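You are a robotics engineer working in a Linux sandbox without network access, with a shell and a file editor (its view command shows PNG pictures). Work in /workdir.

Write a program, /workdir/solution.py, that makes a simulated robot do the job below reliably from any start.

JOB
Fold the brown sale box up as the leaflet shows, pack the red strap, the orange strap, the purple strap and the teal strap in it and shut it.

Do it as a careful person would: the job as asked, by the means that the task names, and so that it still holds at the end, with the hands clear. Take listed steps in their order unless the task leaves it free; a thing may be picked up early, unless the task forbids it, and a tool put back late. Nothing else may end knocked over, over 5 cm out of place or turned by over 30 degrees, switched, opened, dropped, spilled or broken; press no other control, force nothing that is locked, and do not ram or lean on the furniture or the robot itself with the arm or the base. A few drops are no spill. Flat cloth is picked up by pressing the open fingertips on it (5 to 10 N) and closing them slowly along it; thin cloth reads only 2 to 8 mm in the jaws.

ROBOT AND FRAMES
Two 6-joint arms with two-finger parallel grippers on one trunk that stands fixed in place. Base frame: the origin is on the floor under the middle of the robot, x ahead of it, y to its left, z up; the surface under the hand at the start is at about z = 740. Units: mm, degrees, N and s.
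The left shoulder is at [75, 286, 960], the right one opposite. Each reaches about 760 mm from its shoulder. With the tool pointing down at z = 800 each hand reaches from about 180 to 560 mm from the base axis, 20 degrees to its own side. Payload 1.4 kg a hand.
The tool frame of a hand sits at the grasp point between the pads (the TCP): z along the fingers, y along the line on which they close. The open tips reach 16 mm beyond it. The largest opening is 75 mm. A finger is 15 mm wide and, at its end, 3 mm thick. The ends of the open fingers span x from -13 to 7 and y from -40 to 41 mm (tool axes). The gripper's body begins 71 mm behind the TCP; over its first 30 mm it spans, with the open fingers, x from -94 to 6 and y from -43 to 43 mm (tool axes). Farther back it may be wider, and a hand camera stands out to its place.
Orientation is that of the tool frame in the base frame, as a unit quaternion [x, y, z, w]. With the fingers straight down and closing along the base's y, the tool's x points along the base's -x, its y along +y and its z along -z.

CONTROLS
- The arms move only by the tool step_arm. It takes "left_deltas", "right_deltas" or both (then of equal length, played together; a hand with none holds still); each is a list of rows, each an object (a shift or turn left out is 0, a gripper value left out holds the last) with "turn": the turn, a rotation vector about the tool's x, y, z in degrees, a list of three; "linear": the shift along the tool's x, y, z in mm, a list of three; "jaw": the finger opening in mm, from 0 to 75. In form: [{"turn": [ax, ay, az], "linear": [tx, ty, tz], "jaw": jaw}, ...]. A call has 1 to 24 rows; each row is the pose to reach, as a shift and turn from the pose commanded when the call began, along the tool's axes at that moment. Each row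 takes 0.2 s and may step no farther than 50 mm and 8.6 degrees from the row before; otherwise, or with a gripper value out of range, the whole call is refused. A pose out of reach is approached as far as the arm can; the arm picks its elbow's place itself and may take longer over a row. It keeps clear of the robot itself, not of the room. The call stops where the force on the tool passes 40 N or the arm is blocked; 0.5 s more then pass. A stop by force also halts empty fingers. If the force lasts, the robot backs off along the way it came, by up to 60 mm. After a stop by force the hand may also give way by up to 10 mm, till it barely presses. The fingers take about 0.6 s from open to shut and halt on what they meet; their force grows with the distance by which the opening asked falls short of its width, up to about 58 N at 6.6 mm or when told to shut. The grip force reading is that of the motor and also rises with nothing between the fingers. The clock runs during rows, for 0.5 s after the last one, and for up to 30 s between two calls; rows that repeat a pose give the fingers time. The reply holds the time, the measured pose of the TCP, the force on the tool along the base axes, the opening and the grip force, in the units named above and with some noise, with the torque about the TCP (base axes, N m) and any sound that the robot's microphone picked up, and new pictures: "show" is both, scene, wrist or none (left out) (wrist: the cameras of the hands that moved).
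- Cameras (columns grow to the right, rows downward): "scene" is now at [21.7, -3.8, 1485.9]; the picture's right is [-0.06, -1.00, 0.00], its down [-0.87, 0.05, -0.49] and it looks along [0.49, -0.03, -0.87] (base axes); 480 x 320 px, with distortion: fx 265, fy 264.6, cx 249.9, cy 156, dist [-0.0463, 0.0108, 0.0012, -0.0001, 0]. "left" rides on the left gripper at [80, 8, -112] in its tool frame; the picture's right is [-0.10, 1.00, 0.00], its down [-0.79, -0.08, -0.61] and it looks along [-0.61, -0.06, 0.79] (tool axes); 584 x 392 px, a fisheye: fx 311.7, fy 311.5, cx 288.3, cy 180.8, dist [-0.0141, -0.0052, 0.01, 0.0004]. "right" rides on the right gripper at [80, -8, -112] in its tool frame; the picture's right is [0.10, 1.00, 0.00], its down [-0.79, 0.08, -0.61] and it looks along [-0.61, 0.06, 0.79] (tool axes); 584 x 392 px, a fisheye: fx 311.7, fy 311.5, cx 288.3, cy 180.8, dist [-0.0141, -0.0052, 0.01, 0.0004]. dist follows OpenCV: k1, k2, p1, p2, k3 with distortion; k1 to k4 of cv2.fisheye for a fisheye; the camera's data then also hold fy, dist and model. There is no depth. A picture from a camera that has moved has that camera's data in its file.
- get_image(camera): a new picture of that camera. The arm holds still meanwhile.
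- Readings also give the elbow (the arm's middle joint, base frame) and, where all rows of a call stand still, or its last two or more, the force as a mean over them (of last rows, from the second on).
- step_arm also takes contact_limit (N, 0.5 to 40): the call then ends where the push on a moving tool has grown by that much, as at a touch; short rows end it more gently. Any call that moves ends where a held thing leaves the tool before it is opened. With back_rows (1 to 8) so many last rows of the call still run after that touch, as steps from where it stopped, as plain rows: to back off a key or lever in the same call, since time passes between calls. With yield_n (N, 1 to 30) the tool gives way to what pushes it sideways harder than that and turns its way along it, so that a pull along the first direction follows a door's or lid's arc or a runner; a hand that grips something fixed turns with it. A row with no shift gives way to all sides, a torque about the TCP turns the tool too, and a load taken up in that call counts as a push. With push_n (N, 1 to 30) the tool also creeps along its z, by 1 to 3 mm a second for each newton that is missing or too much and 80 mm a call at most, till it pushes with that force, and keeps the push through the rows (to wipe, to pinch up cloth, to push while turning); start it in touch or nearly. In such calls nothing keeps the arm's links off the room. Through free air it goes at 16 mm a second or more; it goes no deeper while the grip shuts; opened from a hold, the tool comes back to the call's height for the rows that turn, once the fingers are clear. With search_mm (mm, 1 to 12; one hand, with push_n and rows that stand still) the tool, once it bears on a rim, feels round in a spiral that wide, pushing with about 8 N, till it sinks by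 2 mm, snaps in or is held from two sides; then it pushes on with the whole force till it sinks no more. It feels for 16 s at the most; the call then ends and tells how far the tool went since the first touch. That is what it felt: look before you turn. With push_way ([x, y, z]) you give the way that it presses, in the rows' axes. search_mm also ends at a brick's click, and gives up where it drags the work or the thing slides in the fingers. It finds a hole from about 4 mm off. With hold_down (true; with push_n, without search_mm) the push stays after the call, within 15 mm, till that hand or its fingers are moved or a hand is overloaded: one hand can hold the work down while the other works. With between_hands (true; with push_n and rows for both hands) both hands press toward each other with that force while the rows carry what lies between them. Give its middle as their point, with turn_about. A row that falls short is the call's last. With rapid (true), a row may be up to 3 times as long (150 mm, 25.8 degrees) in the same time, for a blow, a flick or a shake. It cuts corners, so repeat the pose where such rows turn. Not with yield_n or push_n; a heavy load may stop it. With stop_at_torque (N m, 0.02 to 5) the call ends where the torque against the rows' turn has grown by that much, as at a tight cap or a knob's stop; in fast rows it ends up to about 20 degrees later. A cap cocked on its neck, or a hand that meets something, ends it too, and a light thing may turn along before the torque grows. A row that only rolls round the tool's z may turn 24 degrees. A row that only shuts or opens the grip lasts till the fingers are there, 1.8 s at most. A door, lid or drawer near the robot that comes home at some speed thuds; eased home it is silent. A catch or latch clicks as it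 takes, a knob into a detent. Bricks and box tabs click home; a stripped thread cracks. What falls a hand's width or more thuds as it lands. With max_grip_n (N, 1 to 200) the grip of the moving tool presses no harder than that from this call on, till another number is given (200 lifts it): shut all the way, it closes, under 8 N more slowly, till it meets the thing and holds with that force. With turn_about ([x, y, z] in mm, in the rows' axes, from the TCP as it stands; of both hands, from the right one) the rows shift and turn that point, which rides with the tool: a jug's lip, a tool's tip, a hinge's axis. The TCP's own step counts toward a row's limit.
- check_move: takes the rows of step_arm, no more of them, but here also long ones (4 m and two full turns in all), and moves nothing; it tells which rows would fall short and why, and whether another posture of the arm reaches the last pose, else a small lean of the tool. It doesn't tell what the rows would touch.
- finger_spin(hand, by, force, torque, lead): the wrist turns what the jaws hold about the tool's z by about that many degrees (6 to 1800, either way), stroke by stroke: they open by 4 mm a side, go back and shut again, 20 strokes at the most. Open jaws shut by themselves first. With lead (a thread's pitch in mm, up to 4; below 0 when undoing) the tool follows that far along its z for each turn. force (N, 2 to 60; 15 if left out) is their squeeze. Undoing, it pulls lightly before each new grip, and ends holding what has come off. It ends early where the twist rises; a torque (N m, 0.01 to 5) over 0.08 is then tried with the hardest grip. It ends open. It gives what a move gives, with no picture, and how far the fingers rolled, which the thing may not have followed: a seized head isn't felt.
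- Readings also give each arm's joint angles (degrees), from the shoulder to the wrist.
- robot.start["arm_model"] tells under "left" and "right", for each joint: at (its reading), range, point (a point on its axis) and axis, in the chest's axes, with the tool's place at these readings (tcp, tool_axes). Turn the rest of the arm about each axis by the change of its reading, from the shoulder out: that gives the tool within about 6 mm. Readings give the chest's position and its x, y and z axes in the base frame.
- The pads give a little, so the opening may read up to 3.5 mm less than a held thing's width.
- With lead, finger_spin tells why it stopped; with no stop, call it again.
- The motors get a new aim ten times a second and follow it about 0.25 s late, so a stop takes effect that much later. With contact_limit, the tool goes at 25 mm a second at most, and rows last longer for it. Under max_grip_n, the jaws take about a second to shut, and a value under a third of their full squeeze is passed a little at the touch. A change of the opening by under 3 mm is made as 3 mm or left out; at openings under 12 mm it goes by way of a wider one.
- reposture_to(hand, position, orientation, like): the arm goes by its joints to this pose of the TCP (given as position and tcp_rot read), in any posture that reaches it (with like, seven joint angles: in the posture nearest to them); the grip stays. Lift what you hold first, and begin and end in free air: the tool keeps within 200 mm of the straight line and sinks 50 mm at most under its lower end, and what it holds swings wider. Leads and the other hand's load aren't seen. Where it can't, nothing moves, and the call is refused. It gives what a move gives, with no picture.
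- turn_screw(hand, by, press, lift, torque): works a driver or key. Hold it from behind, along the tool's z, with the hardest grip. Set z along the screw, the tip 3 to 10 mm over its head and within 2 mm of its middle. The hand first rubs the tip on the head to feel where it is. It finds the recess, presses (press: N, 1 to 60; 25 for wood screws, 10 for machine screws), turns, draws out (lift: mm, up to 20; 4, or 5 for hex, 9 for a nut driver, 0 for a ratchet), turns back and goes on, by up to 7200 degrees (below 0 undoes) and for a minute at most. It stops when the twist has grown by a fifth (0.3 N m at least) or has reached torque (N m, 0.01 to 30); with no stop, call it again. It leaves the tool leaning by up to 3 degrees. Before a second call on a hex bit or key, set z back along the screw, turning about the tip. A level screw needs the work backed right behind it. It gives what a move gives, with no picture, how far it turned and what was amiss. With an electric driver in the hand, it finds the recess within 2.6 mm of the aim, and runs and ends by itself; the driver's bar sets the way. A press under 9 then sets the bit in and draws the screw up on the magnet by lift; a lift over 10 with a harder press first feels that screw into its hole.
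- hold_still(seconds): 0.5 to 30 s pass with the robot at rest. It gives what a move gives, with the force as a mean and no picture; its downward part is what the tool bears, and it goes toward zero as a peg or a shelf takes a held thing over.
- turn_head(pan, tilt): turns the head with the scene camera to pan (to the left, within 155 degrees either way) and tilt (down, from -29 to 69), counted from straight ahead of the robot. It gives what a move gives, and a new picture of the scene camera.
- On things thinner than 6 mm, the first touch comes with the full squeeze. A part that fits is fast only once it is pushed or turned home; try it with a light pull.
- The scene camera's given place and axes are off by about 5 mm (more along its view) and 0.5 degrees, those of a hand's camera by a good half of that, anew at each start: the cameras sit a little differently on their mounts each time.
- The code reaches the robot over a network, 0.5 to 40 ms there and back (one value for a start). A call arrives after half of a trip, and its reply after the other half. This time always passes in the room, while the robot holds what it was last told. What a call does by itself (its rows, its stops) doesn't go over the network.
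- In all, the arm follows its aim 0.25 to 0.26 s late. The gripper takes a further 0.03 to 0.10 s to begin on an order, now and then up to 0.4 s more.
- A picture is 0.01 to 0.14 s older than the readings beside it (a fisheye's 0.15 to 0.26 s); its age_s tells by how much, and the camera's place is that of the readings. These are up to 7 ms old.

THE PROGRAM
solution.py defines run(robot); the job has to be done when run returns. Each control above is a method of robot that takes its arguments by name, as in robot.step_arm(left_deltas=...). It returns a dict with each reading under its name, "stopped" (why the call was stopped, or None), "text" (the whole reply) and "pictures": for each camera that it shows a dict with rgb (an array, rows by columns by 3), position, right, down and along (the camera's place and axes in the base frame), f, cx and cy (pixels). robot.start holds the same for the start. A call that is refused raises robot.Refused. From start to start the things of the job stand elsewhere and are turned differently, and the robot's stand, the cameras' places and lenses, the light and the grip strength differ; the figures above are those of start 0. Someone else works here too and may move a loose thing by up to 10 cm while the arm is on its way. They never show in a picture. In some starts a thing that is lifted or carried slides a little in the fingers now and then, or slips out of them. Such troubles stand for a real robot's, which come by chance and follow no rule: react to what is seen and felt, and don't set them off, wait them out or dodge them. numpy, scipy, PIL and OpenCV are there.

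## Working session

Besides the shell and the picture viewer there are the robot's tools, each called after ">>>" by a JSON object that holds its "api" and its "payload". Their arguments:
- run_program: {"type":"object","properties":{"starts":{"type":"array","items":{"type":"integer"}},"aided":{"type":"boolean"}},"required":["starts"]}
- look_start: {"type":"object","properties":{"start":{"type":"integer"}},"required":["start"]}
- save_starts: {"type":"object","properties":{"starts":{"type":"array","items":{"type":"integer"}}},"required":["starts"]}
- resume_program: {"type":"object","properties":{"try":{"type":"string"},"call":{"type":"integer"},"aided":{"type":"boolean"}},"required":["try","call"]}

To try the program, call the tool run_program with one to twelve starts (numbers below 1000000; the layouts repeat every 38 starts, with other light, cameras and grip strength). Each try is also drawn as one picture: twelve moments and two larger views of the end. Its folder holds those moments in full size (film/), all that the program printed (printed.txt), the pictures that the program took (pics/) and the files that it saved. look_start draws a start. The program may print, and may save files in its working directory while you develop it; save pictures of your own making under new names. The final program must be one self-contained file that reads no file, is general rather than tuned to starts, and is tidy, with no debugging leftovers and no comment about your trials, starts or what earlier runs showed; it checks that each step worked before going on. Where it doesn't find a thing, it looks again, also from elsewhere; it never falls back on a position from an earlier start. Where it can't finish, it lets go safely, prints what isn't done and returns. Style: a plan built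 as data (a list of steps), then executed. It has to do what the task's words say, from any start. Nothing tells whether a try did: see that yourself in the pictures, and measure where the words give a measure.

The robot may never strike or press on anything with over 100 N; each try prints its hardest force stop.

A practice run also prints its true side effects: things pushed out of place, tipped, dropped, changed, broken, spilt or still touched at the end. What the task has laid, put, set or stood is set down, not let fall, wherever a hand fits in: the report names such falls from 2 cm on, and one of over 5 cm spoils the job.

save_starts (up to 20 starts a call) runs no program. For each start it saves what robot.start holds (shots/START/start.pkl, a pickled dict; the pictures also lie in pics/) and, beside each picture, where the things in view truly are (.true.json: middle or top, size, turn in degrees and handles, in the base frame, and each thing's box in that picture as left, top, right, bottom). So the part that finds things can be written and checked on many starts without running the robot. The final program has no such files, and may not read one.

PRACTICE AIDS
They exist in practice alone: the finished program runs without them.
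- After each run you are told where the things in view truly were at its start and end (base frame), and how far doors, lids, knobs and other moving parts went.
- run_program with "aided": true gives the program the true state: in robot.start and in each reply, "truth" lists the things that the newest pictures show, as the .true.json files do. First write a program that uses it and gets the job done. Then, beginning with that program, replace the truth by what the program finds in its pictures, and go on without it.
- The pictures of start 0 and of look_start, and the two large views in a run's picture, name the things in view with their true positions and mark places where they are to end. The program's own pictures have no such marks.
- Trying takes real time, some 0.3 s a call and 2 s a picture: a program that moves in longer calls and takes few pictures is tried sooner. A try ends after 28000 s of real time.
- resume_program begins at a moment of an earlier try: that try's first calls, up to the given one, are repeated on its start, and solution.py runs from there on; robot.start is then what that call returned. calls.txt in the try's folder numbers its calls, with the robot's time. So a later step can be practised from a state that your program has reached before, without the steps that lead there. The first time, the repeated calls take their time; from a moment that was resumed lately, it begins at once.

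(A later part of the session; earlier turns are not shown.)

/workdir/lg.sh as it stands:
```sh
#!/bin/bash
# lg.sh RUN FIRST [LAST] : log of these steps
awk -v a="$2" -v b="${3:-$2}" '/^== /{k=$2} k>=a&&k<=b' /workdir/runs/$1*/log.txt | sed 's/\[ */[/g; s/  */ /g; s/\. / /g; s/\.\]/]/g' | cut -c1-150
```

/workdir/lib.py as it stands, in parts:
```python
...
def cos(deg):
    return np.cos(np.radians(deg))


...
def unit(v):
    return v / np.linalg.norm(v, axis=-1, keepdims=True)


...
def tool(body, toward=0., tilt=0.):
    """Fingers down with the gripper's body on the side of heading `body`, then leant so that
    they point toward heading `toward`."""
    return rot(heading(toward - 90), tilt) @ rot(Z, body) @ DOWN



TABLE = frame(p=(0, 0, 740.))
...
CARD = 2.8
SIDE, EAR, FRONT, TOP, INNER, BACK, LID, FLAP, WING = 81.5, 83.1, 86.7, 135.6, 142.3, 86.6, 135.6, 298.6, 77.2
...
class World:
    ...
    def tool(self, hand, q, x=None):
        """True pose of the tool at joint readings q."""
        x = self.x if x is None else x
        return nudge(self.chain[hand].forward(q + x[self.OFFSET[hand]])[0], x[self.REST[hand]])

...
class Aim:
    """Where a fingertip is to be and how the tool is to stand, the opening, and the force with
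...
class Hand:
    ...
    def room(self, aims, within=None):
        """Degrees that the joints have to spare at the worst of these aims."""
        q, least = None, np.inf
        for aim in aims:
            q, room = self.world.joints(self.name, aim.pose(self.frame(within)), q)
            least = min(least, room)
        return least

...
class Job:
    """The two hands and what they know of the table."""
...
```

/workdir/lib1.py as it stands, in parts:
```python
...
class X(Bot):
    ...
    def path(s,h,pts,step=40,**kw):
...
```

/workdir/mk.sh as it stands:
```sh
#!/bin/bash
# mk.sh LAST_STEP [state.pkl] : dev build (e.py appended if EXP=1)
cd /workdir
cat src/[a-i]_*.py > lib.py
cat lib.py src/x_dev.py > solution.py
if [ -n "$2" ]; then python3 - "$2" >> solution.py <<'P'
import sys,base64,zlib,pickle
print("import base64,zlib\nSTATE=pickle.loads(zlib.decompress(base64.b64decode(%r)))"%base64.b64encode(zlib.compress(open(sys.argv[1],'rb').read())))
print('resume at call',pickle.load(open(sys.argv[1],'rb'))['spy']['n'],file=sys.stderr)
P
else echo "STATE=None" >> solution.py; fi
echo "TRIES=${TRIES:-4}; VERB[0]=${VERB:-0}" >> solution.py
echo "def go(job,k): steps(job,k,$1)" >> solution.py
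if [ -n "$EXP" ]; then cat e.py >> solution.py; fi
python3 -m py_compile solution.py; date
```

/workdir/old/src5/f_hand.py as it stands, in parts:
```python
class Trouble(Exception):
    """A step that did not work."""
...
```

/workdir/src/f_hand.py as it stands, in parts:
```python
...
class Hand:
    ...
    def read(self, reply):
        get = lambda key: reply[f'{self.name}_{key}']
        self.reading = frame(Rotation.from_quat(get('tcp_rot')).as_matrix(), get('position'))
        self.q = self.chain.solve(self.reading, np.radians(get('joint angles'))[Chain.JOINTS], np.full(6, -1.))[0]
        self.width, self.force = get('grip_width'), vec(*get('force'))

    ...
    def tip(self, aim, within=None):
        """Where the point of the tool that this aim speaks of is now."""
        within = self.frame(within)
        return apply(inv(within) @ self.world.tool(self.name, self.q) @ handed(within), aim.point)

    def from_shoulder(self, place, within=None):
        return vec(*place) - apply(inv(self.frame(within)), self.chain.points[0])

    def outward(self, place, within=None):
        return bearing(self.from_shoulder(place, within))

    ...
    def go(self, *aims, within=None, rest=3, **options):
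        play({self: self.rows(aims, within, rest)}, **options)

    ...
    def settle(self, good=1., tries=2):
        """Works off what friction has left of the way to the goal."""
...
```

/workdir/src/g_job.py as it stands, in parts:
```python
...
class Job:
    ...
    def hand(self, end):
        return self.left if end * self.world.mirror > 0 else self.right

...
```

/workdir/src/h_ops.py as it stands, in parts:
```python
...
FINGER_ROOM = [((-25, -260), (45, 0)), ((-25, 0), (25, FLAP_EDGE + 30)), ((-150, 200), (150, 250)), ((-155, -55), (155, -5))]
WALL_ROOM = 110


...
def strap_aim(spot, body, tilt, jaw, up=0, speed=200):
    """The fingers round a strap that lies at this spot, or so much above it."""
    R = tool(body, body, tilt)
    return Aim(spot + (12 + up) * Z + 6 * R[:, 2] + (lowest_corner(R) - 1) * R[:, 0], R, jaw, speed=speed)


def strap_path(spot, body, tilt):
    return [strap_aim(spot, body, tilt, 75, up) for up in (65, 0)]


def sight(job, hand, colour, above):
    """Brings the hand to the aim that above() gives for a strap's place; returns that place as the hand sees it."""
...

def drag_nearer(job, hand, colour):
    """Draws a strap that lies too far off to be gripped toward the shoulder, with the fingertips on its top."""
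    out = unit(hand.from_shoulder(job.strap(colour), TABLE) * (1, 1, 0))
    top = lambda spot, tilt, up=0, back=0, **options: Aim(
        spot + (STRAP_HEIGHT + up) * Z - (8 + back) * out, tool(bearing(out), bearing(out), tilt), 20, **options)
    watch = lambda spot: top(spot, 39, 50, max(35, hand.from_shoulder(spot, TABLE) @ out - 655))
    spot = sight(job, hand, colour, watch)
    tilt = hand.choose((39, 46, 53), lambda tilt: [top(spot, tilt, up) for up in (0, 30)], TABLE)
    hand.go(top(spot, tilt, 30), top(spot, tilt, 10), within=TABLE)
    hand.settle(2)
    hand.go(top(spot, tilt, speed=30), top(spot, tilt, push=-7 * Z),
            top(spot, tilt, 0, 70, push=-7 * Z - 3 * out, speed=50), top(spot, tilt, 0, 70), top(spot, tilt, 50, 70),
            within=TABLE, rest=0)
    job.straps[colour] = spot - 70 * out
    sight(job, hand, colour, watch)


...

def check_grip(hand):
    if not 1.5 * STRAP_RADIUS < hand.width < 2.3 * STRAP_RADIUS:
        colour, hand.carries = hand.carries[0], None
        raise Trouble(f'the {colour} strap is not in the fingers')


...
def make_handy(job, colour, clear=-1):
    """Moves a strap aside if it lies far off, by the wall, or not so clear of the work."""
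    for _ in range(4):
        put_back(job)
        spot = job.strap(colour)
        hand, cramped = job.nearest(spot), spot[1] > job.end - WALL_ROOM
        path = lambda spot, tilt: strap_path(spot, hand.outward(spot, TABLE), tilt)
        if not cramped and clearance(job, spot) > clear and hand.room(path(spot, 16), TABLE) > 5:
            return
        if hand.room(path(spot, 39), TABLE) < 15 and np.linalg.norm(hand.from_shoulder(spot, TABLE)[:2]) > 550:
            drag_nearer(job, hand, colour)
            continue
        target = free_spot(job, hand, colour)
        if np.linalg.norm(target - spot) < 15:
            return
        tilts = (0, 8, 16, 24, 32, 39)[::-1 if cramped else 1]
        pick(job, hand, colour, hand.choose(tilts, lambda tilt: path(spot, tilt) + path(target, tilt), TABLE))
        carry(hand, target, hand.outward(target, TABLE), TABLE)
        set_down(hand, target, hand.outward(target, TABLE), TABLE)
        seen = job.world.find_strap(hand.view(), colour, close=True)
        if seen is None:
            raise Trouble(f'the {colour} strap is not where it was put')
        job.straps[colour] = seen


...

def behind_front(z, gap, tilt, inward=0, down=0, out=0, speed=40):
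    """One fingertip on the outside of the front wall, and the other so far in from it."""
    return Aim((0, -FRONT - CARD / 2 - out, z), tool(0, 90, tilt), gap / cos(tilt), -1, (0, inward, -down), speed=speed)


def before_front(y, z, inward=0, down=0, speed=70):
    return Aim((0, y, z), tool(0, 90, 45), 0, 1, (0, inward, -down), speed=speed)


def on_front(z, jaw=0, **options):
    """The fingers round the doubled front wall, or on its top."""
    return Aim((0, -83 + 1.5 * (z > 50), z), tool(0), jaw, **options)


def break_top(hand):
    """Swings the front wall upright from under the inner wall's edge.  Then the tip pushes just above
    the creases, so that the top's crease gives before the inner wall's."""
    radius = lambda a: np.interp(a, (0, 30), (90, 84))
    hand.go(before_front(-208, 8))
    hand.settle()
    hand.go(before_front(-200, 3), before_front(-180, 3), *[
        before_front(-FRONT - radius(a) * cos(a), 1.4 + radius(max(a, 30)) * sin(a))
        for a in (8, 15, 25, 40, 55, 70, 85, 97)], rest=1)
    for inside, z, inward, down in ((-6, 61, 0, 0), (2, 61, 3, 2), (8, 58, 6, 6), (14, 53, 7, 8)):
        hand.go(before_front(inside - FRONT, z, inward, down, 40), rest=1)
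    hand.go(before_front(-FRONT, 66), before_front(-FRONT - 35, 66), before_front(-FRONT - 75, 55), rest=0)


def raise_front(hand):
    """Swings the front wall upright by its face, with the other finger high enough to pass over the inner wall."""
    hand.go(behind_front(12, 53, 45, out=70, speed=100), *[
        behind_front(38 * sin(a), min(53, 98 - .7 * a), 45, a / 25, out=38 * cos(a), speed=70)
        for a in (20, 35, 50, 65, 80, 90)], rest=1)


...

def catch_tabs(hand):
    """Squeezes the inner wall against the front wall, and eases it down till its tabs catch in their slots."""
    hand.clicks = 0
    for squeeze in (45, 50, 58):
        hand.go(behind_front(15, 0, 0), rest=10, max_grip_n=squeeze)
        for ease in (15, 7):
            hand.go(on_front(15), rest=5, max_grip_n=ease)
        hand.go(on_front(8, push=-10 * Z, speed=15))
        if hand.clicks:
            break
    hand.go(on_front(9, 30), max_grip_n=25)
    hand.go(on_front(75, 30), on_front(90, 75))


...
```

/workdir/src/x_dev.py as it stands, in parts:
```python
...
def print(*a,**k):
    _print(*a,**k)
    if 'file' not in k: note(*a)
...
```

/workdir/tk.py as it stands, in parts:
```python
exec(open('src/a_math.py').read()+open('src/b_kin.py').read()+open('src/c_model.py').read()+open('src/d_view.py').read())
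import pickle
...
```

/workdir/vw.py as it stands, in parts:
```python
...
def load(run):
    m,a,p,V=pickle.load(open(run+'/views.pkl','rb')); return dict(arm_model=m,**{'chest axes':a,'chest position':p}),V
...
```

```bash
cd /workdir && for s in 21 35 24; do ./lg.sh 113_start$s 5 ; done; ls runs/113_start21/film
```

```text
== 5 crease the top of the front wall | call 175 t346 
 v28 r 0.88/0.89 box [397 -89.2 0.5] err [-1 -4.2 -0.5] FE- -14(-14) 
 183 r d[-6 -4.4 -2.7] F[-1 1 31] w74 g0 
 184 r d[-4.8 -3 -1 ] F[0 -2 29] w70 g7 T 2 I 2
 185 r d[1 3.5 -0.3] F[-2 -4 28] w61 g7 T 10 I 48
 186 r d[1.1 -2 -3.2] F[3 0 -1] w75 g0 T 2 I 20
 v29 r 0.97/0.89 box [396.6 -89.4 0.6] err [-1.4 -3.4 -0.4] T 19(2) | off: I 0(20)
== 5 crease the top of the front wall | call 187 t388 
 v27 r 0.88/0.90 box [404.9 -122.7 -0.5] err [-0.1 3.3 1.5] FE- -20(-19) 
 195 r d[-0.9 -3.3 -1.7] F[-1 3 32] w74 g0 
 196 r d[-0 -1 -0.3] F[-1 -1 26] w72 g8 T 2 I 2
 197 r d[-0.4 4.3 0.3] F[-5 -3 28] w63 g9 T 9 I 51
 198 r d[-1 -1.4 0.9] F[-0 1 -1] w75 g0 T 2 I 21
 v28 r 0.95/0.88 box [404.6 -122.9 -0.3] err [-1.4 5.1 1.7] T 20(2) | off: I 0(21)
== 5 crease the top of the front wall | call 214 t415 
 v24 r 0.83/0.86 box [429.2 -85.2 -1.1] err [4.2 -19.2 -2.1] FE- -18(-17) 
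 222 r d[-1.8 -4 -6.9] F[3 5 28] w74 g0 
 223 r d[0.2 -2 -5.4] F[0 -2 26] w67 g6 I 2 T 2
 224 r d[0.9 3.2 -3.6] F[-3 -5 27] w57 g6 I 42 T 14
 225 r d[-4.5 -1.8 -3.5] F[-0 -0 -1] w75 g0 I 16 T 4
 v25 r 0.94/0.86 box [428.7 -86.1 -1.1] err [3.7 -18.1 -2.1] T 18(4) | off: I 0(16)
00_0s.png
01_31s.png
02_50s.png
03_88s.png
04_132s.png
05_189s.png
06_276s.png
07_385s.png
08_528s.png
09_597s.png
10_674s.png
11_773s.png
```

```bash
cd /workdir && cat > t8.py <<'P'
from vw import *
st=pickle.load(open(f'shots/20/start.pkl','rb'))
class R: start=st
job=Job(R); h=job.left; s=h.chain.points[0]*(1,1,0); print(h.chain.points[0])
for name,db in (('out',0),('+90',90),('-90',-90)):
    o=[]
    for t in (32,39,46,50,53,58,64,70):
        d=max([d for d in range(560,800,5) if h.room([Aim(s+d*X+20*Z,tool(db,0,t),0)],TABLE)>3],default=0); o.append((t,d))
    print(name,o)
P
python3 t8.py; ./lg.sh 113_start20 1 | head -12; cat src/b_kin.py; sed -n 24,40p runs/113_start20/calls.txt | cut -c1-200
```

```text
[ 59.98  300.124 919.2  ]
out [(32, 625), (39, 655), (46, 685), (50, 700), (53, 710), (58, 725), (64, 740), (70, 755)]
+90 [(32, 665), (39, 695), (46, 715), (50, 725), (53, 735), (58, 745), (64, 755), (70, 760)]
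-90 [(32, 665), (39, 695), (46, 715), (50, 725), (53, 735), (58, 745), (64, 755), (70, 760)]
== 1 move the straps out of the way | call 24 t45 edge 310.0 end 517.0 work [397 -90 0]
 strap orange l [768.3 247.7] plane[0.3 -0.2] ([757.0, 245.0, 750.0], 0)
 strap orange l [775.3 247.8] plane[-6.1 0.7] ([757.0, 245.0, 750.0], 0)
 strap orange l [769.2 249.7] plane[-0.7 -0.1] ([757.0, 245.0, 750.0], 0)
 strap orange l [768 251.8] plane[-2.2 -0.3] ([757.0, 245.0, 750.0], 0)
 !! stop 36 stopped in row 10 (left hand): the force on the tool passed its limit at 40 l [713.9, 248.4, 758.6] F[-0.6, 0.0, 0.3]
Trouble in "move the straps out of the way": stopped in row 10 (left hand): the force on the tool passed its limit at 40 N (the readings are from afte
 v7 s 0.99 box [467.4 -45.7 -18.8] err [10.4 0.3 1.2] 
 strap orange l [768.3 247.7] plane[0.3 -0.2] ([757.0, 245.0, 750.0], 0)
 strap orange l [776 248.9] plane[-7.1 0.1] ([757.0, 245.0, 750.0], 0)
 strap orange l [768.6 251.7] plane[-2.6 0.3] ([757.0, 245.0, 750.0], 0)
 strap orange l [765.9 251.5] plane[3.3 -0 ] ([757.0, 245.0, 750.0], 0)

class Chain:
    """Kinematics of one arm; angles in radians."""
    JOINTS = [0, 1, 3, 4, 5, 6]
    STRAIGHT = np.radians(14)

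    def __init__(self, start, hand):
        model = start['arm_model'][hand]
        chest = frame(np.array(start['chest axes'], float).T, start['chest position'])
        pick = lambda key: np.array(model[key], float)[self.JOINTS]
        self.at, self.limits = np.radians(pick('at')), np.radians(pick('range'))
        self.limits[2, 0] = self.STRAIGHT
        self.points, self.axes = apply(chest, pick('point')), unit(pick('axis') @ chest[:3, :3].T)
        self.home = chest @ frame(expm(logm(np.array(model['tool_axes'], float).T)), model['tcp'])

    def forward(self, q):
        """Tool pose, its Jacobian, and a point on each joint's axis."""
        R, t, points, axes = np.eye(3), np.zeros(3), [], []
        for turn, point, axis in zip(expm(self.axes * (q - self.at)[:, None]), self.points, self.axes):
            points.append(R @ point + t)
            axes.append(R @ axis)
            t = t + R @ (point - turn @ point)
            R = R @ turn
        T, points, axes = frame(R, t) @ self.home, np.array(points), np.array(axes)
        return T, np.r_[np.cross(axes, T[:3, 3] - points).T, axes.T], points

    def solve(self, T, q=None, offset=np.zeros(6), firm=200):
        """Joint angles for T, and the degrees left to the nearest limit (below 0: out of reach).  Out of
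        reach, the tool leans the more to get to its place, the less firm its turn is."""
        q = np.radians([0, 20, 80, 50, 90, 0.]) if q is None else q.copy()
        weight, elbow = vec(1, 1, 1, firm, firm, firm), np.eye(6)[2]
        least_squares = lambda J, e: np.linalg.solve(J.T @ J + 25 * np.eye(6), J.T @ e)
        for _ in range(30):
            now, J, _ = self.forward(q)
            e, J = gap(T, now) * weight, J * weight[:, None]
            step, left = least_squares(J, e), elbow * (self.STRAIGHT + offset - q)
            if step[2] < left[2]:
                step = left + least_squares(J * (1 - elbow), e - J @ left)
            if np.linalg.norm(J @ step) < .05:
                break
            q += step * min(1, .45 / np.abs(step).max())
        room = np.degrees(np.minimum(q - offset - self.limits[:, 0], self.limits[:, 1] - q + offset).min())
        return q, room - np.linalg.norm(e)
24 45.5 s get_image
25 50.8 s step_arm
26 50.8 s get_image
27 52.6 s step_arm
28 56.7 s step_arm
29 58.5 s step_arm
30 58.5 s get_image
31 61.3 s step_arm
32 61.3 s get_image
33 62.8 s step_arm
34 62.8 s get_image
35 64.6 s step_arm
36 67.0 s step_arm
37 67.7 s reposture_to
38 68.4 s reposture_to
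39 69.7 s step_arm
40 75.1 s step_arm
```

```bash
cd /workdir && ./lg.sh 113_start24 2 11 | grep -E '==|^ v|box[+-]|!!' | cut -c1-120; sed -n 322,330p runs/113_start24/calls.txt
```

```text
== 2 slide the blank within reach | call 103 t175 
 v7 r 0.99 box [496.4 27.1 -12.9] err [9.4 -17.9 -1.9] 
 v8 l 0.96 box [493.5 29.6 -12 ] err [6.5 -15.4 -1 ] 
 v9 r 0.97 box [429.9 -81.7 -1.2] err [5.9 -15.7 -2.2] 
 v10 l 0.97 box [432.2 -81.4 -1 ] err [8.2 -15.4 -2 ] 
== 3 fold the far side up | call 113 t194 
 v11 l 1.00 box [430.2 -82.4 -1 ] err [6.2 -16.4 -2 ] 
 v12 r 0.95 box [434.4 -79.4 0.1] err [10.4 -13.4 -0.9] 
 v13 r 1.00/1.00 box [433.4 -81.6 -0.7] err [8.4 -15.6 -1.7] S+ 30(28) 
 v14 r 0.98/0.99 box [434.8 -81.2 -0.3] err [9.8 -15.2 -1.3] S+ 58(55) 
 v15 r 0.85/0.92 box [436.5 -78.6 -0.2] err [12.5 -12.6 -1.2] S+ 89(81) FE+ -14(-6) BE+ -1(-6) 
== 4 fold the near side up | call 147 t271 
 v16 r 0.94 box [431.9 -78.1 -0.8] err [7.9 -12.1 -1.8] | off: S+ 88(81) FE+ -13(-6) BE+ -1(-6)
 v17 r 0.77/0.93 box [434.2 -76.8 -0.8] err [10.2 -10.8 -1.8] S- 15(20) | off: S+ 88(81) FE+ -13(-6)
 v18 r 0.77/0.97 box [435.3 -76.4 -0.9] err [11.3 -10.4 -1.9] S- 26(31) | off: S+ 88(81) FE+ -13(-6)
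 v19 r 0.83/0.97 box [435.5 -76.2 -1.1] err [11.5 -10.2 -2.1] S- 41(45) | off: S+ 88(81) FE+ -13(-6)
 v20 r 0.93/0.95 box [434.7 -78.2 -0.8] err [10.7 -12.2 -1.8] S- 71(75) | off: S+ 88(81) FE+ -13(-6)
 v21 r 0.97/0.97 box [432.2 -78.6 -1.4] err [8.2 -12.6 -2.4] S- 80(84) FE- -4(-8) BE- -10(-8) | off: S+ 88(81) FE+ -13(-
 v22 r 0.93/0.93 box [432 -79 -1.4] err [7 -13 -2.4] S- 85(87) FE- ?(-13) BE- -15(-13) | off: S+ 87(81) FE+ -13(-6)
 v23 r 0.94/0.97 box [431.4 -79.1 -1 ] err [6.4 -13.1 -2 ] S- 90(89) FE- ?(-17) BE- -18(-17) | off: S+ 87(81) FE+ -13(-6
== 5 crease the top of the front wall | call 214 t415 
 v24 r 0.83/0.86 box [429.2 -85.2 -1.1] err [4.2 -19.2 -2.1] FE- -18(-17) 
 v25 r 0.94/0.86 box [428.7 -86.1 -1.1] err [3.7 -18.1 -2.1] T 18(4) | off: I 0(16)
== 6 turn the far back ear in | call 226 t445 
 v26 r 0.87 box [430 -86.7 -1.3] err [5 -18.7 -2.3] | off: T 18(4) I 0(16)
 v27 l 0.90 box [431.7 -83.5 -0.5] err [6.7 -15.5 -1.5] | off: T 18(4) I 0(16)
 v28 l 0.95/0.96 box [430.8 -81.8 -0.7] err [5.8 -13.8 -1.7] S+ 81(80) BE+ 90(90) | off: T 18(4) I 0(16)
== 7 turn the near back ear in | call 240 t478 
 v29 l 0.98 box [431.7 -84 -1.2] err [6.7 -16 -2.2] | off: T 18(4) I 0(16)
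 !! stop 246 stopped in row 21 (left hand): the held thing left the tool; the commanded 
 249 l d[-2.2 4.8 -3.4] F[-1 2 0] w17 g0 box-14-30-13° BE- 157 S- 90 S+ 70 FE+ -8
 250 l d[-1.1 1.1 -2.5] F[0 0 -2] w57 g0 box-14-30-13° BE- 92
 v30 l 0.12 FAIL box [431.7 -84 -1.2] err [20.7 14 10.8] S- ?(90) BE- ?(92) | off: T 18(4) I 0(16) S+ 81(70)
 v31 l 0.77/0.84 box [418 -112.9 -14.2] err [7 -14.9 -2.2] S- 82(90) BE- 85(92) | off: T 18(4) I 0(16) S+ 81(70)
== 8 turn the far front ear in | call 251 t499 
 v32 l 0.68 box [418.8 -112.3 -14.6] err [7.8 -15.3 -2.6] | off: T 18(4) I 0(16) S+ 81(70) S- 83(89) BE- 86(92)
 v33 r 0.52 box [419.7 -113.2 -14.4] err [8.7 -16.2 -2.4] | off: T 18(4) I 0(16) S+ 80(70) S- 83(89) BE- 86(92)
 v34 r 0.61/0.61 box [417.1 -117.6 -15.8] err [6.1 -20.6 -3.8] S+ 83(79) FE+ 94(90) | off: T 18(4) I 0(16) S- 83(89) BE-
== 9 turn the near front ear in | call 267 t539 
 v35 r 0.86 box [414.9 -113.2 -14.8] err [3.9 -16.2 -2.8] | off: T 18(4) I 0(16) S- 84(89) BE- 85(92)
 273 r d[-4.5 -8.3 -2.6] F[-0 -2 1] w17 g1 box+3-1+0° S- 92 FE- 172
 274 r d[0.4 -2.5 0.2] F[-1 1 -1] w54 g0 box+3-1+0° FE- 93
 v36 r 0.87/0.88 box [417.4 -115.7 -14.4] err [3.4 -17.7 -2.4] S- 85(92) FE- 94(93) | off: T 18(4) I 0(16) BE- 85(92)
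== 10 set the near side upright | call 275 t558 
 v37 r 0.91/0.87 box [415.4 -111.5 -14.3] err [1.4 -13.5 -2.3] S- 88(90) | off: T 18(4) I 0(16) BE- 85(92)
== 11 set the far side upright | call 280 t569 
 v38 r 0.94/0.90 box [415.3 -115.4 -15 ] err [1.3 -17.4 -3 ] S+ 81(82) | off: T 18(4) I 0(16)
322 645.6 s step_arm
323 647.4 s step_arm
324 649.1 s step_arm
325 650.6 s step_arm
326 652.0 s step_arm
327 652.7 s reposture_to
328 653.5 s reposture_to
329 654.6 s step_arm
330 658.6 s step_arm
```

```bash
cd /workdir && sed -n 243,251p runs/113_start24/calls.txt; ./lg.sh 113_start24 7; grep -c reposture runs/11[23]*/calls.txt; grep -il refus runs/11[23]*/calls.txt; grep -h -i refus runs/11[23]*/calls.txt | head
```

```text
243 482.2 s step_arm
244 485.8 s step_arm
245 487.3 s step_arm
246 493.5 s step_arm
247 494.2 s reposture_to
248 495.0 s reposture_to
249 496.1 s step_arm
250 499.0 s step_arm
251 499.0 s get_image
== 7 turn the near back ear in | call 240 t478 
 v29 l 0.98 box [431.7 -84 -1.2] err [6.7 -16 -2.2] | off: T 18(4) I 0(16)
 244 l d[-3.8 5.9 -0 ] F[-4 4 1] w65 g0 BE- 89 S- 88 BE+ 114 S+ 77
 245 l d[0.5 1.6 -2.4] F[5 -3 -1] w65 g0 BE- 43 BE+ 90
 !! stop 246 stopped in row 21 (left hand): the held thing left the tool; the commanded 
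 249 l d[-2.2 4.8 -3.4] F[-1 2 0] w17 g0 box-14-30-13° BE- 157 S- 90 S+ 70 FE+ -8
 250 l d[-1.1 1.1 -2.5] F[0 0 -2] w57 g0 box-14-30-13° BE- 92
 v30 l 0.12 FAIL box [431.7 -84 -1.2] err [20.7 14 10.8] S- ?(90) BE- ?(92) | off: T 18(4) I 0(16) S+ 81(70)
 v31 l 0.77/0.84 box [418 -112.9 -14.2] err [7 -14.9 -2.2] S- 82(90) BE- 85(92) | off: T 18(4) I 0(16) S+ 81(70)
runs/112_start10/calls.txt:8
runs/112_start17/calls.txt:4
runs/112_start20/calls.txt:2
runs/112_start23/calls.txt:4
runs/112_start24/calls.txt:2
runs/112_start35/calls.txt:4
runs/113_start20/calls.txt:12
runs/113_start21/calls.txt:4
runs/113_start23/calls.txt:4
runs/113_start24/calls.txt:12
runs/113_start31/calls.txt:6
runs/113_start35/calls.txt:10
```

```bash
cd /workdir && cat > ed.py <<'P'
def sub(f,a,b,n=1):
    s=open(f).read(); assert s.count(a)>=1,(f,a); open(f,'w').write(s.replace(a,b) if n==0 else s.replace(a,b,n))
def between(f,a,b,new):
    s=open(f).read(); i=s.index(a); j=s.index(b,i) if b else len(s); open(f,'w').write(s[:i]+new+s[j:])
W='src/e_world.py'; H='src/h_ops.py'; G='src/g_job.py'; F='src/f_hand.py'; PL='src/i_plan.py'; D='src/d_view.py'
P
python3 - <<'P'
from ed import *
between(H,"def drag_nearer(","def check_grip(",'''def within_reach(hand, spot, back=0):
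    """The spot, or as far toward it as the fingers get, since they hold a strap by its near part too."""
    out = hand.from_shoulder(spot, TABLE) * (1, 1, 0)
    return spot - unit(out) * (max(0, np.linalg.norm(out) - REACH) + back)


def pick(job, hand, colour, tilt):
    """Takes a strap by its rim, with the tool leaning outward by tilt."""
    seen = sight(job, hand, colour, lambda spot: strap_aim(
        within_reach(hand, spot, max(0, 2 * tilt - 60)), hand.outward(spot, TABLE), tilt, 75, 65))
    spot, body, up = within_reach(hand, seen), hand.outward(seen, TABLE), 3 * (tilt > 40)
    hand.go(strap_aim(spot, body, tilt, 75, 24), within=TABLE)
    hand.settle(2)
    del job.straps[colour]
    hand.go(strap_aim(spot, body, tilt, 75, up, 60), strap_aim(spot, body, tilt, 0, up), within=TABLE, rest=7, max_grip_n=20)
    hand.go(strap_aim(spot, body, tilt, 0, 15, speed=80), within=TABLE, rest=1)
    hand.carries = (colour, tilt, spot)
    check_grip(hand)


''')
sub(H,"WALL_ROOM = 110\n","WALL_ROOM, REACH = 110, 678\n")
sub(H,"path = lambda spot, tilt: strap_path(spot, hand.outward(spot, TABLE), tilt)","path = lambda spot, tilt: strap_path(within_reach(hand, spot), hand.outward(spot, TABLE), tilt)")
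between(H,"        if hand.room(path(spot, 39), TABLE) < 15 and","        target = free_spot","")
sub(H,"tilts = (0, 8, 16, 24, 32, 39)[::-1 if cramped else 1]","tilts = (39, 32, 46, 24, 16, 8, 0) if cramped else (0, 8, 16, 24, 32, 39, 46)")
between(H,"    for inside, z, inward, down in ((-6, 61","def catch_tabs(",'''    for higher in (0, 4, 8):
        for inside, z, inward, down in ((-6, 61, 0, 0), (2, 61, 3, 2), (8, 58, 6, 6), (14, 53, 7, 8)):
            hand.go(before_front(inside - FRONT, z + higher, inward, down, 40), rest=1)
        if hand.tip(before_front(0, 0))[1] > 18 - FRONT:
            break
    hand.go(before_front(-FRONT, 66), before_front(-FRONT - 35, 66), before_front(-FRONT - 75, 70), rest=0)


def wipe_over(hand):
    """Wipes the top and the inner wall down over the ears with one finger, while the other backs the front wall."""
    wipe = lambda inside, z, tilt, clear, push=(0, 0), speed=40: Aim(
        (0, inside - FRONT, z), tool(0, 90, tilt), (inside + clear) / cos(tilt), 1, (0, *push), speed=speed)
    hand.go(wipe(-75, 70, 45, 115, speed=100), wipe(-20, 72, 45, 60, (1, 0), 70), wipe(10, 74, 45, 30, (3, -1), 70),
            rest=1, max_grip_n=25)
    for place in ((25, 74, 45, 12, (3, -3.5)), (30, 68, 40, 7, (2, -4.3)), (34, 59, 30, 5, (.8, -5)),
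                  (35, 50, 21, 3, (0, -5)), (34, 41, 13, 1.4, (0, -5)), (32, 28, 6, 1.4, (0, -5)), (25, 16, 0, 1.4, (0, -4))):
        hand.go(wipe(*place), rest=2)
    if hand.tip(behind_front(15, 24))[2] > 27:
        raise Trouble('the inner wall does not go down')


''')
sub(H,"        raise_front(hand)\n","")
between(H,"def behind_front(","def before_front(","")
sub(H,"hand.tip(behind_front(15, 24))[2]","hand.tip(on_front(15))[2]")
sub(H,"hand.go(behind_front(15, 0, 0), rest=10","hand.go(Aim((0, -FRONT - CARD / 2, 15), tool(0), 0, -1, speed=40), rest=10")
P
./mk.sh 12 runs/113_start21/s12.pkl; grep -n behind_front src/h_ops.py
```

```text
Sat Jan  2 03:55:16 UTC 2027resume at call 242
```

>>> {"api": "resume_program", "payload": {"try": "113_start21", "call": 242, "aided": true}}

```text
start 21: the program ran to its end; ended at 584 s after 42 calls; force stops 0; side effects: sale box is still touched; picture: runs/114_start21/film.png
truly, at the start (base frame, mm): brown sale box middle [485.0, -72.0, 741.0], turned 31.0 degrees; red strap middle [459.0, 422.0, 750.0], turned -65.0 degrees; brown sale box inside top [484.0, -71.0, 743.0], turned 31.0 degrees; orange strap middle [515.0, 270.0, 750.0], turned 42.0 degrees; purple strap middle [674.0, -304.0, 750.0], turned 94.0 degrees; teal strap middle [484.0, -355.0, 750.0], turned -177.0 degrees; brown sale box left side middle [394.0, -128.0, 741.0], turned to 0.0 degrees (shut 90.0, open 0.0); brown sale box left back ear middle [337.0, -33.0, 741.0], turned to 0.0 degrees (shut 90.0, open 0.0); brown sale box left lid wing middle [288.0, 66.0, 741.0], turned to 0.0 degrees (shut 90.0, open 0.0); brown sale box lid middle [372.0, 113.0, 741.0], turned to 0.0 degrees (shut 90.0, open 0.0); brown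 sale box lid flap middle [319.0, 200.0, 741.0], turned to 0.0 degrees (shut 90.0, open 0.0); brown sale box back wall middle [427.0, 23.0, 741.0], turned to -0.0 degrees (shut 90.0, open 0.0); brown sale box left front ear middle [452.0, -224.0, 741.0], turned to -0.0 degrees (shut 90.0, open 0.0); brown sale box right lid wing middle [452.0, 166.0, 741.0], turned to 0.0 degrees (shut 90.0, open 0.0); brown sale box front wall middle [542.0, -168.0, 741.0], turned to -0.0 degrees (shut 90.0, open 0.0); brown sale box right back ear middle [518.0, 77.0, 741.0], turned to 0.0 degrees (shut 90.0, open 0.0)
truly, at the end (base frame, mm): brown sale box middle [399.0, -87.0, 741.0], turned 1.0 degrees; red strap middle [471.0, 392.0, 750.0], turned -69.0 degrees; brown sale box inside top [399.0, -85.0, 743.0], turned 1.0 degrees; purple strap middle [557.0, -313.0, 750.0], turned 93.0 degrees; teal strap middle [484.0, -355.0, 750.0], turned -177.0 degrees; brown sale box wall top middle [400.0, -171.0, 791.0], turned to 88.6 degrees (shut 90.0, open 0.0); brown sale box left back ear middle [344.0, -6.0, 766.0], turned to 93.5 degrees (shut 90.0, open 0.0); brown sale box right back ear middle [453.0, -2.0, 766.0], turned to 87.2 degrees (shut 90.0, open 0.0); brown sale box back wall middle [398.0, 24.0, 741.0], turned to 0.0 degrees (shut 90.0, open 0.0); brown sale box inner wall middle [400.0, -167.0, 766.0], turned to 90.6 degrees (shut 90.0, open 0.0); brown sale box front wall middle [401.0, -174.0, 766.0], turned to 89.4 degrees (shut 90.0, open 0.0); brown sale box left side middle [318.0, -88.0, 766.0], turned to 89.1 degrees (shut 90.0, open 0.0); brown sale box right side middle [481.0, -86.0, 766.0], turned to 89.2 degrees (shut 90.0, open 0.0); brown sale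 box right front ear middle [453.0, -170.0, 766.0], turned to 89.6 degrees (shut 90.0, open 0.0); brown sale box left front ear middle [348.0, -171.0, 766.0], turned to 89.6 degrees (shut 90.0, open 0.0); brown sale box lid middle [397.0, 130.0, 741.0], turned to -0.0 degrees (shut 90.0, open 0.0)
truly, parts that move: brown sale box left side turns from 90 (shut) to 0 (open) degrees: 0 at the start, 0 to 150.5 on the way, 89.1 at the end; brown sale box left back ear turns from 90 (shut) to 0 (open) degrees: 0 at the start, -32.9 to 172 on the way, 93.5 at the end; brown sale box left lid wing turns from 90 (shut) to 0 (open) degrees: 0 at the start, 0 to 0.1 on the way, 0.1 at the end; brown sale box lid turns from 90 (shut) to 0 (open) degrees: 0 at the start, 0 to 0.1 on the way, -0 at the end; brown sale box lid flap turns from 90 (shut) to 0 (open) degrees: 0 at the start, 0 to 0 on the way, 0 at the end; brown sale box back wall turns from 90 (shut) to 0 (open) degrees: -0 at the start, -0.2 to -0 on the way, 0 at the end; brown sale box left front ear turns from 90 (shut) to 0 (open) degrees: -0 at the start, -32.6 to 167.5 on the way, 89.6 at the end; brown sale box right lid wing turns from 90 (shut) to 0 (open) degrees: 0 at the start, 0 to 0.1 on the way, 0.1 at the end
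```

```bash
cd /workdir && ./lg.sh 114 12; ./mk.sh 12 runs/113_start24/s12.pkl
```

```text
== 12 roll the front wall over the ears and lock it | call 242 t506 
 v0 l 0.80 box [399 -91.2 0.5] err [1 -4.2 -0.5] | off: T 20(2) I 0(20)
 249 l d[-3.9 6.4 -2.5] F[-3 1 23] w75 g0 
 v1 r 0.85 box [397.5 -88.2 0.5] err [-1.5 -1.2 -0.5] | off: T 20(2) I 0(20)
 255 r d[1 -4.7 -2.1] F[4 -3 0] w0 g11 F 80 T 10 I 33 FE+ 89
 256 r d[-0.5 1 5.3] F[-4 -1 4] w0 g11 F 82 T 8 I 29
 257 r d[-0.8 4.4 3.8] F[2 -5 5] w0 g11 F 91 T 11 FE+ 90
 258 r d[-1 0.9 5 ] F[1 -8 10] w0 g11 FE- 98 T 17 I 35 FE+ 98
 259 r d[-2.5 13.1 2.4] F[0 -1 8] w0 g11 FE- 100 T 55 I 40 FE+ 99
 260 r d[1 -0.9 -1.4] F[-1 2 0] w0 g12 FE- 90 F 48 T 26 I 21 FE+ 87
 261 r d[-1.5 4.1 -1.3] F[1 -2 -2] w57 g0 F 87 T 28 FE+ 89
 262 r d[-1.3 -2.1 -7.6] F[2 -3 0] w53 g0 F 90 T 39 I 28
 263 r d[-1 -4.1 -7.3] F[1 -4 2] w49 g0 T 48 I 34
 264 r d[-0.8 -6.4 -3.9] F[-3 -2 2] w45 g0 T 55 I 39 FE+ 91
 265 r d[-0.5 -5.8 -2.3] F[0 -1 3] w41 g0 T 67 I 41
 266 r d[-0.5 -1.1 -4.8] F[-3 -1 5] w37 g0 T 82
 267 r d[-0.3 -1.6 -4.3] F[-2 -1 4] w33 g1 S- 90 T 96 I 44 S+ 90
 268 r d[-0 -0.7 0 ] F[-2 -2 5] w27 g2 I 57
 269 r d[-0.1 3.3 2.9] F[3 2 -1] w9 g42 S- 88 T 73 I 107 FE+ 90
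 272 r d[-0.4 -1.3 7.7] F[-1 -2 17] w9 g42 
 274 r d[-0.2 -0.6 2.5] F[-2 -2 0] w9 g19 I 106
 275 r d[0.1 -0.5 2.5] F[-1 -1 1] w9 g7 T 75
 !! heard: click, click
 276 r d[0.5 -1.3 1.1] F[0 -1 11] w9 g8 T 81 I 100
 v2 r 0.61/0.82 box [396.1 -89.4 0.4] err [-2.9 -2.4 -0.6] F 90(90) | off: T 90(80) I 90(99)
 283 r d[-1.2 -1.2 -5.7] F[2 0 23] w0 g21 T 88 I 91
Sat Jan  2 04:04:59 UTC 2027resume at call 284
```

>>> {"api": "resume_program", "payload": {"try": "113_start24", "call": 284, "aided": true}}

```text
start 24: the program ran to its end; ended at 916 s after 191 calls; force stops 0; side effects: sale box is still touched; picture: runs/115_start24/film.png
truly, at the start (base frame, mm): brown sale box middle [487.0, 45.0, 741.0], turned -11.0 degrees; red strap middle [723.0, 442.0, 750.0], turned -10.0 degrees; brown sale box inside top [487.0, 47.0, 743.0], turned -11.0 degrees; orange strap middle [560.0, 458.0, 750.0], turned 11.0 degrees; purple strap middle [464.0, -203.0, 750.0], turned 115.0 degrees; teal strap middle [616.0, -372.0, 750.0], turned 121.0 degrees; brown sale box left back ear middle [403.0, 173.0, 741.0], turned to 0.0 degrees (shut 90.0, open 0.0); brown sale box left side middle [382.0, 65.0, 741.0], turned to 0.0 degrees (shut 90.0, open 0.0); brown sale box left lid wing middle [433.0, 280.0, 741.0], turned to 0.0 degrees (shut 90.0, open 0.0); brown sale box back wall middle [507.0, 155.0, 741.0], turned to -0.0 degrees (shut 90.0, open 0.0); brown sale box left front ear middle [362.0, -46.0, 741.0], turned to -0.0 degrees (shut 90.0, open 0.0); brown sale box lid middle [527.0, 259.0, 741.0], turned to 0.0 degrees (shut 90.0, open 0.0); brown sale box inner wall middle [456.0, -119.0, 741.0], turned to 0.0 degrees (shut 90.0,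 open 0.0); brown sale box wall top middle [461.0, -92.0, 741.0], turned to -0.0 degrees (shut 90.0, open 0.0); brown sale box front wall middle [466.0, -64.0, 741.0], turned to -0.0 degrees (shut 90.0, open 0.0); brown sale box right back ear middle [611.0, 135.0, 741.0], turned to 0.0 degrees (shut 90.0, open 0.0)
truly, at the end (base frame, mm): brown sale box middle [446.0, -67.0, 741.0], turned 2.0 degrees; red strap middle [529.0, 383.0, 750.0], turned -12.0 degrees; brown sale box inside top [446.0, -65.0, 743.0], turned 2.0 degrees; orange strap middle [392.0, 375.0, 750.0], turned 6.0 degrees; purple strap middle [551.0, -308.0, 750.0], turned 100.0 degrees; teal strap middle [476.0, -378.0, 750.0], turned 118.0 degrees; brown sale box inner wall middle [450.0, -161.0, 796.0], turned to 72.1 degrees (shut 90.0, open 0.0); brown sale box left back ear middle [388.0, 14.0, 766.0], turned to 91.3 degrees (shut 90.0, open 0.0); brown sale box wall top middle [451.0, -183.0, 784.0], turned to 34.0 degrees (shut 90.0, open 0.0); brown sale box right back ear middle [500.0, 19.0, 770.0], turned to 89.7 degrees (shut 90.0, open 0.0); brown sale box back wall middle [441.0, 44.0, 742.0], turned to 0.1 degrees (shut 90.0, open 0.0); brown sale box front wall middle [450.0, -168.0, 761.0], turned to 52.5 degrees (shut 90.0, open 0.0); brown sale box left side middle [364.0, -70.0, 766.0], turned to 89.5 degrees (shut 90.0, open 0.0); brown sale box left front ear middle [397.0, -152.0, 766.0], turned to 89.6 degrees (shut 90.0, open 0.0); brown sale box right side middle [531.0, -63.0, 766.0], turned to 81.8 degrees (shut 90.0, open 0.0); brown sale box right front ear middle [505.0, -149.0, 770.0], turned to 87.5 degrees (shut 90.0, open 0.0)
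truly, parts that move: brown sale box left back ear turns from 90 (shut) to 0 (open) degrees: 0 at the start, -38.7 to 157 on the way, 91.3 at the end; brown sale box left side turns from 90 (shut) to 0 (open) degrees: 0 at the start, 0 to 152 on the way, 89.5 at the end; brown sale box left lid wing turns from 90 (shut) to 0 (open) degrees: 0 at the start, 0 to 0.1 on the way, 0.1 at the end; brown sale box back wall turns from 90 (shut) to 0 (open) degrees: -0 at the start, -0.2 to 0.4 on the way, 0.1 at the end; brown sale box left front ear turns from 90 (shut) to 0 (open) degrees: -0 at the start, -38.3 to 172 on the way, 89.6 at the end; brown sale box lid turns from 90 (shut) to 0 (open) degrees: 0 at the start, -0.2 to 0.4 on the way, -0.2 at the end; brown sale box inner wall turns from 90 (shut) to 0 (open) degrees: 0 at the start, 0 to 121.8 on the way, 72.1 at the end; brown sale box wall top turns from 90 (shut) to 0 (open) degrees: -0 at the start, -0 to 60.7 on the way, 34 at the end
Trouble in "roll the front wall over the ears and lock it": the front wall has sprung back
Trouble in "roll the front wall over the ears and lock it": the front wall has sprung back
Trouble in "roll the front wall over the ears and lock it": the front wall has sprung back
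Trouble in "roll the front wall over the ears and lock it": the front wall has sprung back
FAILED 12 roll the front wall over the ears and lock it
```

```bash
cd /workdir && ./lg.sh 115 12; ./mk.sh 1 runs/113_start20/s01.pkl
```

```text
== 12 roll the front wall over the ears and lock it | call 284 t576 
 v0 l 0.90 box [415.2 -115.2 -14.3] err [1.2 -17.2 -2.3] | off: T 19(4) I 0(16)
 291 l d[-4.6 6.2 -3.1] F[-4 2 24] w74 g0 
 v1 r 0.89 box [411.4 -116.6 -14.1] err [-2.6 -18.6 -2.1] | off: T 19(4) I 0(16)
 297 r d[-1 -2.8 -1.1] F[3 -1 -1] w0 g3 I 28 T 12 F 80
 298 r d[-0.1 -0.7 2 ] F[0 -0 2] w0 g3 I 21 T 8
 299 r d[-2.6 1.5 -1.1] F[1 -2 3] w0 g3 F 90
 300 r d[-2.7 -1.4 0.6] F[-1 -8 10] w0 g4 FE- 111 T 12 FE+ 98
 301 r d[-2.7 -5.5 4.5] F[-1 -12 15] w0 g3 FE- 121 T 18 F 92 FE+ 100
 302 r d[-0.3 -1.7 -0.4] F[2 -0 -3] w0 g4 FE- 93 I 19 T 7 F 80 FE+ 90
 303 r d[2.5 0.6 -0.8] F[1 -0 -0] w0 g3 F 88
 304 r d[1.9 0.6 -0.3] F[4 -6 6] w0 g3 FE- 104 I 24 T 14 F 91 FE+ 95
 305 r d[1.6 -2.9 3.4] F[2 -11 11] w0 g3 FE- 117 I 26 T 20 FE+ 99
 306 r d[-1 -0.4 0.5] F[-0 0 -2] w0 g3 FE- 93 I 20 T 8 F 79 FE+ 90
 307 r d[1.5 1.7 0.5] F[2 -1 1] w0 g3 F 86
 308 r d[0.7 1.9 -0.2] F[-0 -2 7] w0 g3 I 23 T 12 F 91 FE+ 91
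 309 r d[0.5 0.9 1.5] F[-2 -8 10] w0 g3 FE- 112 I 32 T 22 FE+ 97
 310 r d[-2.1 -0 0.7] F[-3 1 1] w0 g3 FE- 93 I 18 T 8 F 51 FE+ 90
 311 r d[0.3 2.1 0.2] F[3 -2 -2] w56 g0 I 20 T 10 F 91 FE+ 91
 312 r d[0 -5.6 -6.3] F[2 -5 2] w52 g0 S- 88 FE- 108 I 32 T 20 FE+ 96
 313 r d[0.3 -8.2 -2.2] F[0 -5 3] w48 g0 FE- 111 I 36 T 26
 314 r d[0.4 -8.7 0.4] F[-1 -4 4] w45 g0 T 45
 315 r d[0.5 -9.4 5.5] F[-2 -6 10] w41 g0 I 43 T 47
 316 r d[0.7 -7.9 12.5] F[-2 -5 14] w36 g0 FE- 108 I 48 T 49
 317 r d[-0.2 1.2 1.5] F[1 0 5] w33 g1 FE- 92 I 90 F 88 S+ 85 FE+ 89
 !! stop 318 stopped in row 4 (right hand): the held thing left the tool; the commanded 
 321 r d[-0.7 1.9 2.7] F[-1 0 5] w25 g2 FE- 90 I 108
 322 r d[0.1 7.1 1.4] F[2 5 1] w8 g39 I 122 T 58 F 91 S+ 88
 324 r d[-1.9 3.5 0.9] F[-3 -1 0] w9 g8 I 120 T 59
 325 r d[-0.7 2.3 -1.9] F[1 1 11] w9 g7 
 329 r d[-0.7 2.6 -2.8] F[1 1 9] w9 g7 
 333 r d[-0.1 1.7 -3.5] F[1 1 9] w9 g7 T 61
 334 r d[0.7 7 1.7] F[-2 -0 -1] w30 g0 I 108 T 50 F 89
 335 r d[-0.9 2.3 -0.2] F[0 0 -1] w74 g0 I 70 T 34 F 52 S+ 82
 v2 r 0.55/0.81 box [413.6 -115.1 -14.2] err [-1.4 -16.1 -2.2] F 48(52) | off: T 90(34) I 90(70)
Trouble in "roll the front wall over the ears and lock it": the front wall has sprung back
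 v3 s 0.98/0.98 box [418.8 -115.2 -14.1] err [3.8 -16.2 -2.1] T 55(34) I 49(70) 
 strap red l [750.1 416.7] plane[15.9 1.3] ([723.0, 442.0, 750.0], 0)
 strap red l [559.3 360.7] plane[-3.8 -0.2] ([529.0, 383.0, 750.0], 0)
 v4 r 0.97 box [416 -113.6 -14.3] err [1 -14.6 -2.3] | off: T 56(34) I 50(70)
 v5 l 0.87 box [415.2 -112.8 -13.9] err [0.2 -13.8 -1.9] | off: T 55(34) I 50(70)
 v6 r 0.98 box [444.7 -89.1 -0.3] err [2.7 -19.1 -2.3] | off: T 55(34) I 50(69)
 v7 l 0.86 box [445.1 -87.8 -0.4] err [3.1 -17.8 -2.4] | off: T 55(34) I 50(69)
 v8 l 0.95 box [445.4 -88.5 -0.3] err [3.4 -18.5 -2.3] | off: T 55(34) I 49(69)
 372 l d[-2.2 7.5 -4.5] F[-2 1 25] w74 g0 
 v9 r 0.87 box [441.9 -90.4 -0.2] err [-0.1 -20.4 -2.2] | off: T 54(34) I 50(69)
 375 r d[-4.5 6.3 -0.8] F[0 -1 -2] w57 g0 
 376 r d[-3.7 0.8 -12.5] F[4 -1 -1] w52 g0 I 72 F 62
 377 r d[-4.2 -0.8 -11.4] F[5 -1 0] w48 g1 I 75 F 68 FE+ 96
 378 r d[-3.7 -5.2 -10.4] F[-1 -1 -0] w45 g0 FE- 88 I 84 T 36 S+ 90 FE+ 93
 379 r d[-3.5 -5.4 -4.8] F[-2 -1 2] w41 g2 S- 90 FE- 90 I 86 F 71 S+ 91 FE+ 95
 380 r d[-3.8 -2.9 0.1] F[-4 -2 7] w38 g9 FE- 93 I 103 T 21 F 77
 381 r d[-3.4 0.6 9.1] F[-4 -3 9] w36 g12 I 111 T 15 F 82
 382 r d[-2.5 1.5 5.8] F[-1 -1 4] w27 g1 FE- 90 I 105 T 46 F 88 S+ 89 FE+ 89
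 383 r d[-1.2 5.3 1.6] F[5 4 -0] w8 g40 I 122 T 58 F 91
 385 r d[-2.4 2.6 1.3] F[-3 -1 -1] w9 g7 I 120
 386 r d[-2.1 1.1 -0.3] F[-0 -0 10] w9 g7 T 60
 390 r d[-2.2 1.5 -1.6] F[0 -0 10] w9 g7 
 394 r d[-1.8 1.2 -5.3] F[1 1 9] w9 g7 
 395 r d[-2.9 4.1 -2.7] F[-0 1 -1] w30 g1 I 110 T 51 F 89
 396 r d[-1.7 4.8 -1.1] F[0 1 -1] w75 g0 I 71 T 34 F 52 S+ 82 FE+ 87
 v10 r 0.61/0.79 box [444.8 -88.9 -0.2] err [1.8 -17.9 -2.2] F 47(52) | off: T 90(34) I 90(71)
Trouble in "roll the front wall over the ears and lock it": the front wall has sprung back
 v11 s 0.98/0.98 box [447.9 -88.7 0 ] err [4.9 -17.7 -2 ] T 59(34) I 49(71) 
 v12 l 0.98 box [446.6 -89.6 -0.4] err [3.6 -18.6 -2.4] | off: F 47(52) T 58(34) I 48(71)
 408 l d[-3.3 6.7 -4.6] F[0 3 22] w74 g0 
 v13 r 0.84 box [442.9 -91.1 -0.4] err [-0.1 -20.1 -2.4] | off: T 58(34) I 47(71)
 411 r d[-3.2 6.1 -1.4] F[4 -1 -1] w56 g0 
 412 r d[-4.1 -1.4 -13.7] F[4 -2 -1] w52 g0 I 73 F 57
 !! stop 413 stopped in row 4 (right hand): the held thing left the tool; the commanded 
 416 r d[-4.4 -5.1 -16.2] F[2 -2 -1] w48 g5 I 84 T 31 F 55 S+ 85 FE+ 89
 !! stop 417 stopped in row 4 (right hand): the held thing left the tool; the commanded 
 420 r d[-5.3 -7 -16.5] F[-2 -1 -0] w46 g13 box+0+3+0° FE- 93 I 90 T 7 S+ 82
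 421 r d[-5 -6.4 -13.4] F[-5 -1 -0] w46 g23 box+0+3+0° I 93 T 9 F 58
 422 r d[-5.1 -6.2 -12 ] F[-3 -3 2] w46 g23 box+0+3+0° I 94 T 16
 423 r d[-5 -2.5 -2.4] F[-4 -3 4] w46 g23 box+0+3+0° F 62 FE+ 96
 424 r d[-4.8 3.7 5.4] F[-4 -4 6] w46 g23 box+0+3+0° T 21 S+ 86 FE+ 99
 425 r d[-3.6 0.5 6.7] F[3 2 1] w46 g41 box+0+3+0° I 98 F 58 S+ 89 FE+ 93
 428 r d[-4.6 -3.4 8.9] F[0 -1 16] w46 g8 box+0+3+0° T 24
 432 r d[-4.8 -3.3 8.7] F[0 -1 16] w46 g7 box+0+3+0° 
 436 r d[-4.7 -3.3 8.4] F[-2 -1 16] w46 g7 box+1+3+0° 
 438 r d[2.5 6.6 4.2] F[1 1 -2] w75 g0 box+1+5+0° I 71 T 11 F 52 S+ 82 FE+ 90
 v14 r 0.60/0.84 box [445.7 -89.4 -0.3] err [1.7 -23.4 -2.3] F 52(52) | off: T 90(11) I 90(71) S+ 88(82)
Trouble in "roll the front wall over the ears and lock it": the front wall has sprung back
 v15 s 0.97/0.96 box [448.9 -86.4 0.3] err [4.9 -20.4 -1.7] T 57(11) I 26(71) 
 v16 l 0.85 box [447.6 -85.1 -0.2] err [3.6 -19.1 -2.2] | off: T 55(11) I 25(71)
 450 l d[-2.3 6.9 -3.6] F[-7 4 24] w74 g0 
 v17 r 0.86 box [444 -87.2 -0.4] err [0 -21.2 -2.4] | off: T 55(11) I 25(71)
 453 r d[-2.7 5.2 -1.7] F[4 -1 -1] w56 g0 T 17 F 62
 454 r d[-4.5 1.7 -11.5] F[5 -1 -2] w52 g0 I 82 T 21 F 65
 455 r d[-4.3 -1.1 -10.8] F[4 -1 -0] w48 g0 I 86 F 67 FE+ 93
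 456 r d[-4.2 -3.2 -8.2] F[1 0 1] w43 g0 I 90 F 74 S+ 86 FE+ 100
 457 r d[-4.2 -4.5 -6.2] F[-1 0 1] w40 g0 I 96 T 26 F 76 S+ 91 FE+ 98
 458 r d[-4.2 -3.8 -0 ] F[-3 -2 6] w37 g3 FE- 90 I 101 T 23 FE+ 96
 459 r d[-4.1 -0.4 9.5] F[-1 -2 8] w35 g7 I 112 T 14 F 82
 460 r d[-7.5 1.7 -4.7] F[-2 0 2] w27 g1 I 118 T 37 F 89 S+ 89 FE+ 90
 461 r d[-6.9 5.5 -3 ] F[2 3 -3] w8 g39 I 122 T 58 F 91
 463 r d[-8.1 2.5 -3.4] F[-5 -1 -3] w9 g7 I 120 T 59
 464 r d[-7.1 1.3 -1.1] F[0 1 10] w9 g7 
 468 r d[-6.6 0.8 -3.2] F[1 -0 9] w9 g7 
 472 r d[-6.5 0.6 -4.1] F[-3 -1 10] w9 g7 
 473 r d[-6.8 5.3 -1.6] F[-1 1 -1] w30 g1 I 110 T 50 F 89
 474 r d[-1.4 5.5 -0.3] F[1 1 -1] w75 g0 I 72 T 34 F 52 S+ 82 FE+ 88
 v18 r 0.64/0.81 box [447.2 -86.9 -0.2] err [1.2 -19.9 -2.2] F 50(52) | off: T 90(34) I 90(72) S+ 88(82)
Trouble in "roll the front wall over the ears and lock it": the front wall has sprung back
FAILED 12 roll the front wall over the ears and lock it
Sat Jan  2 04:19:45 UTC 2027resume at call 24
```

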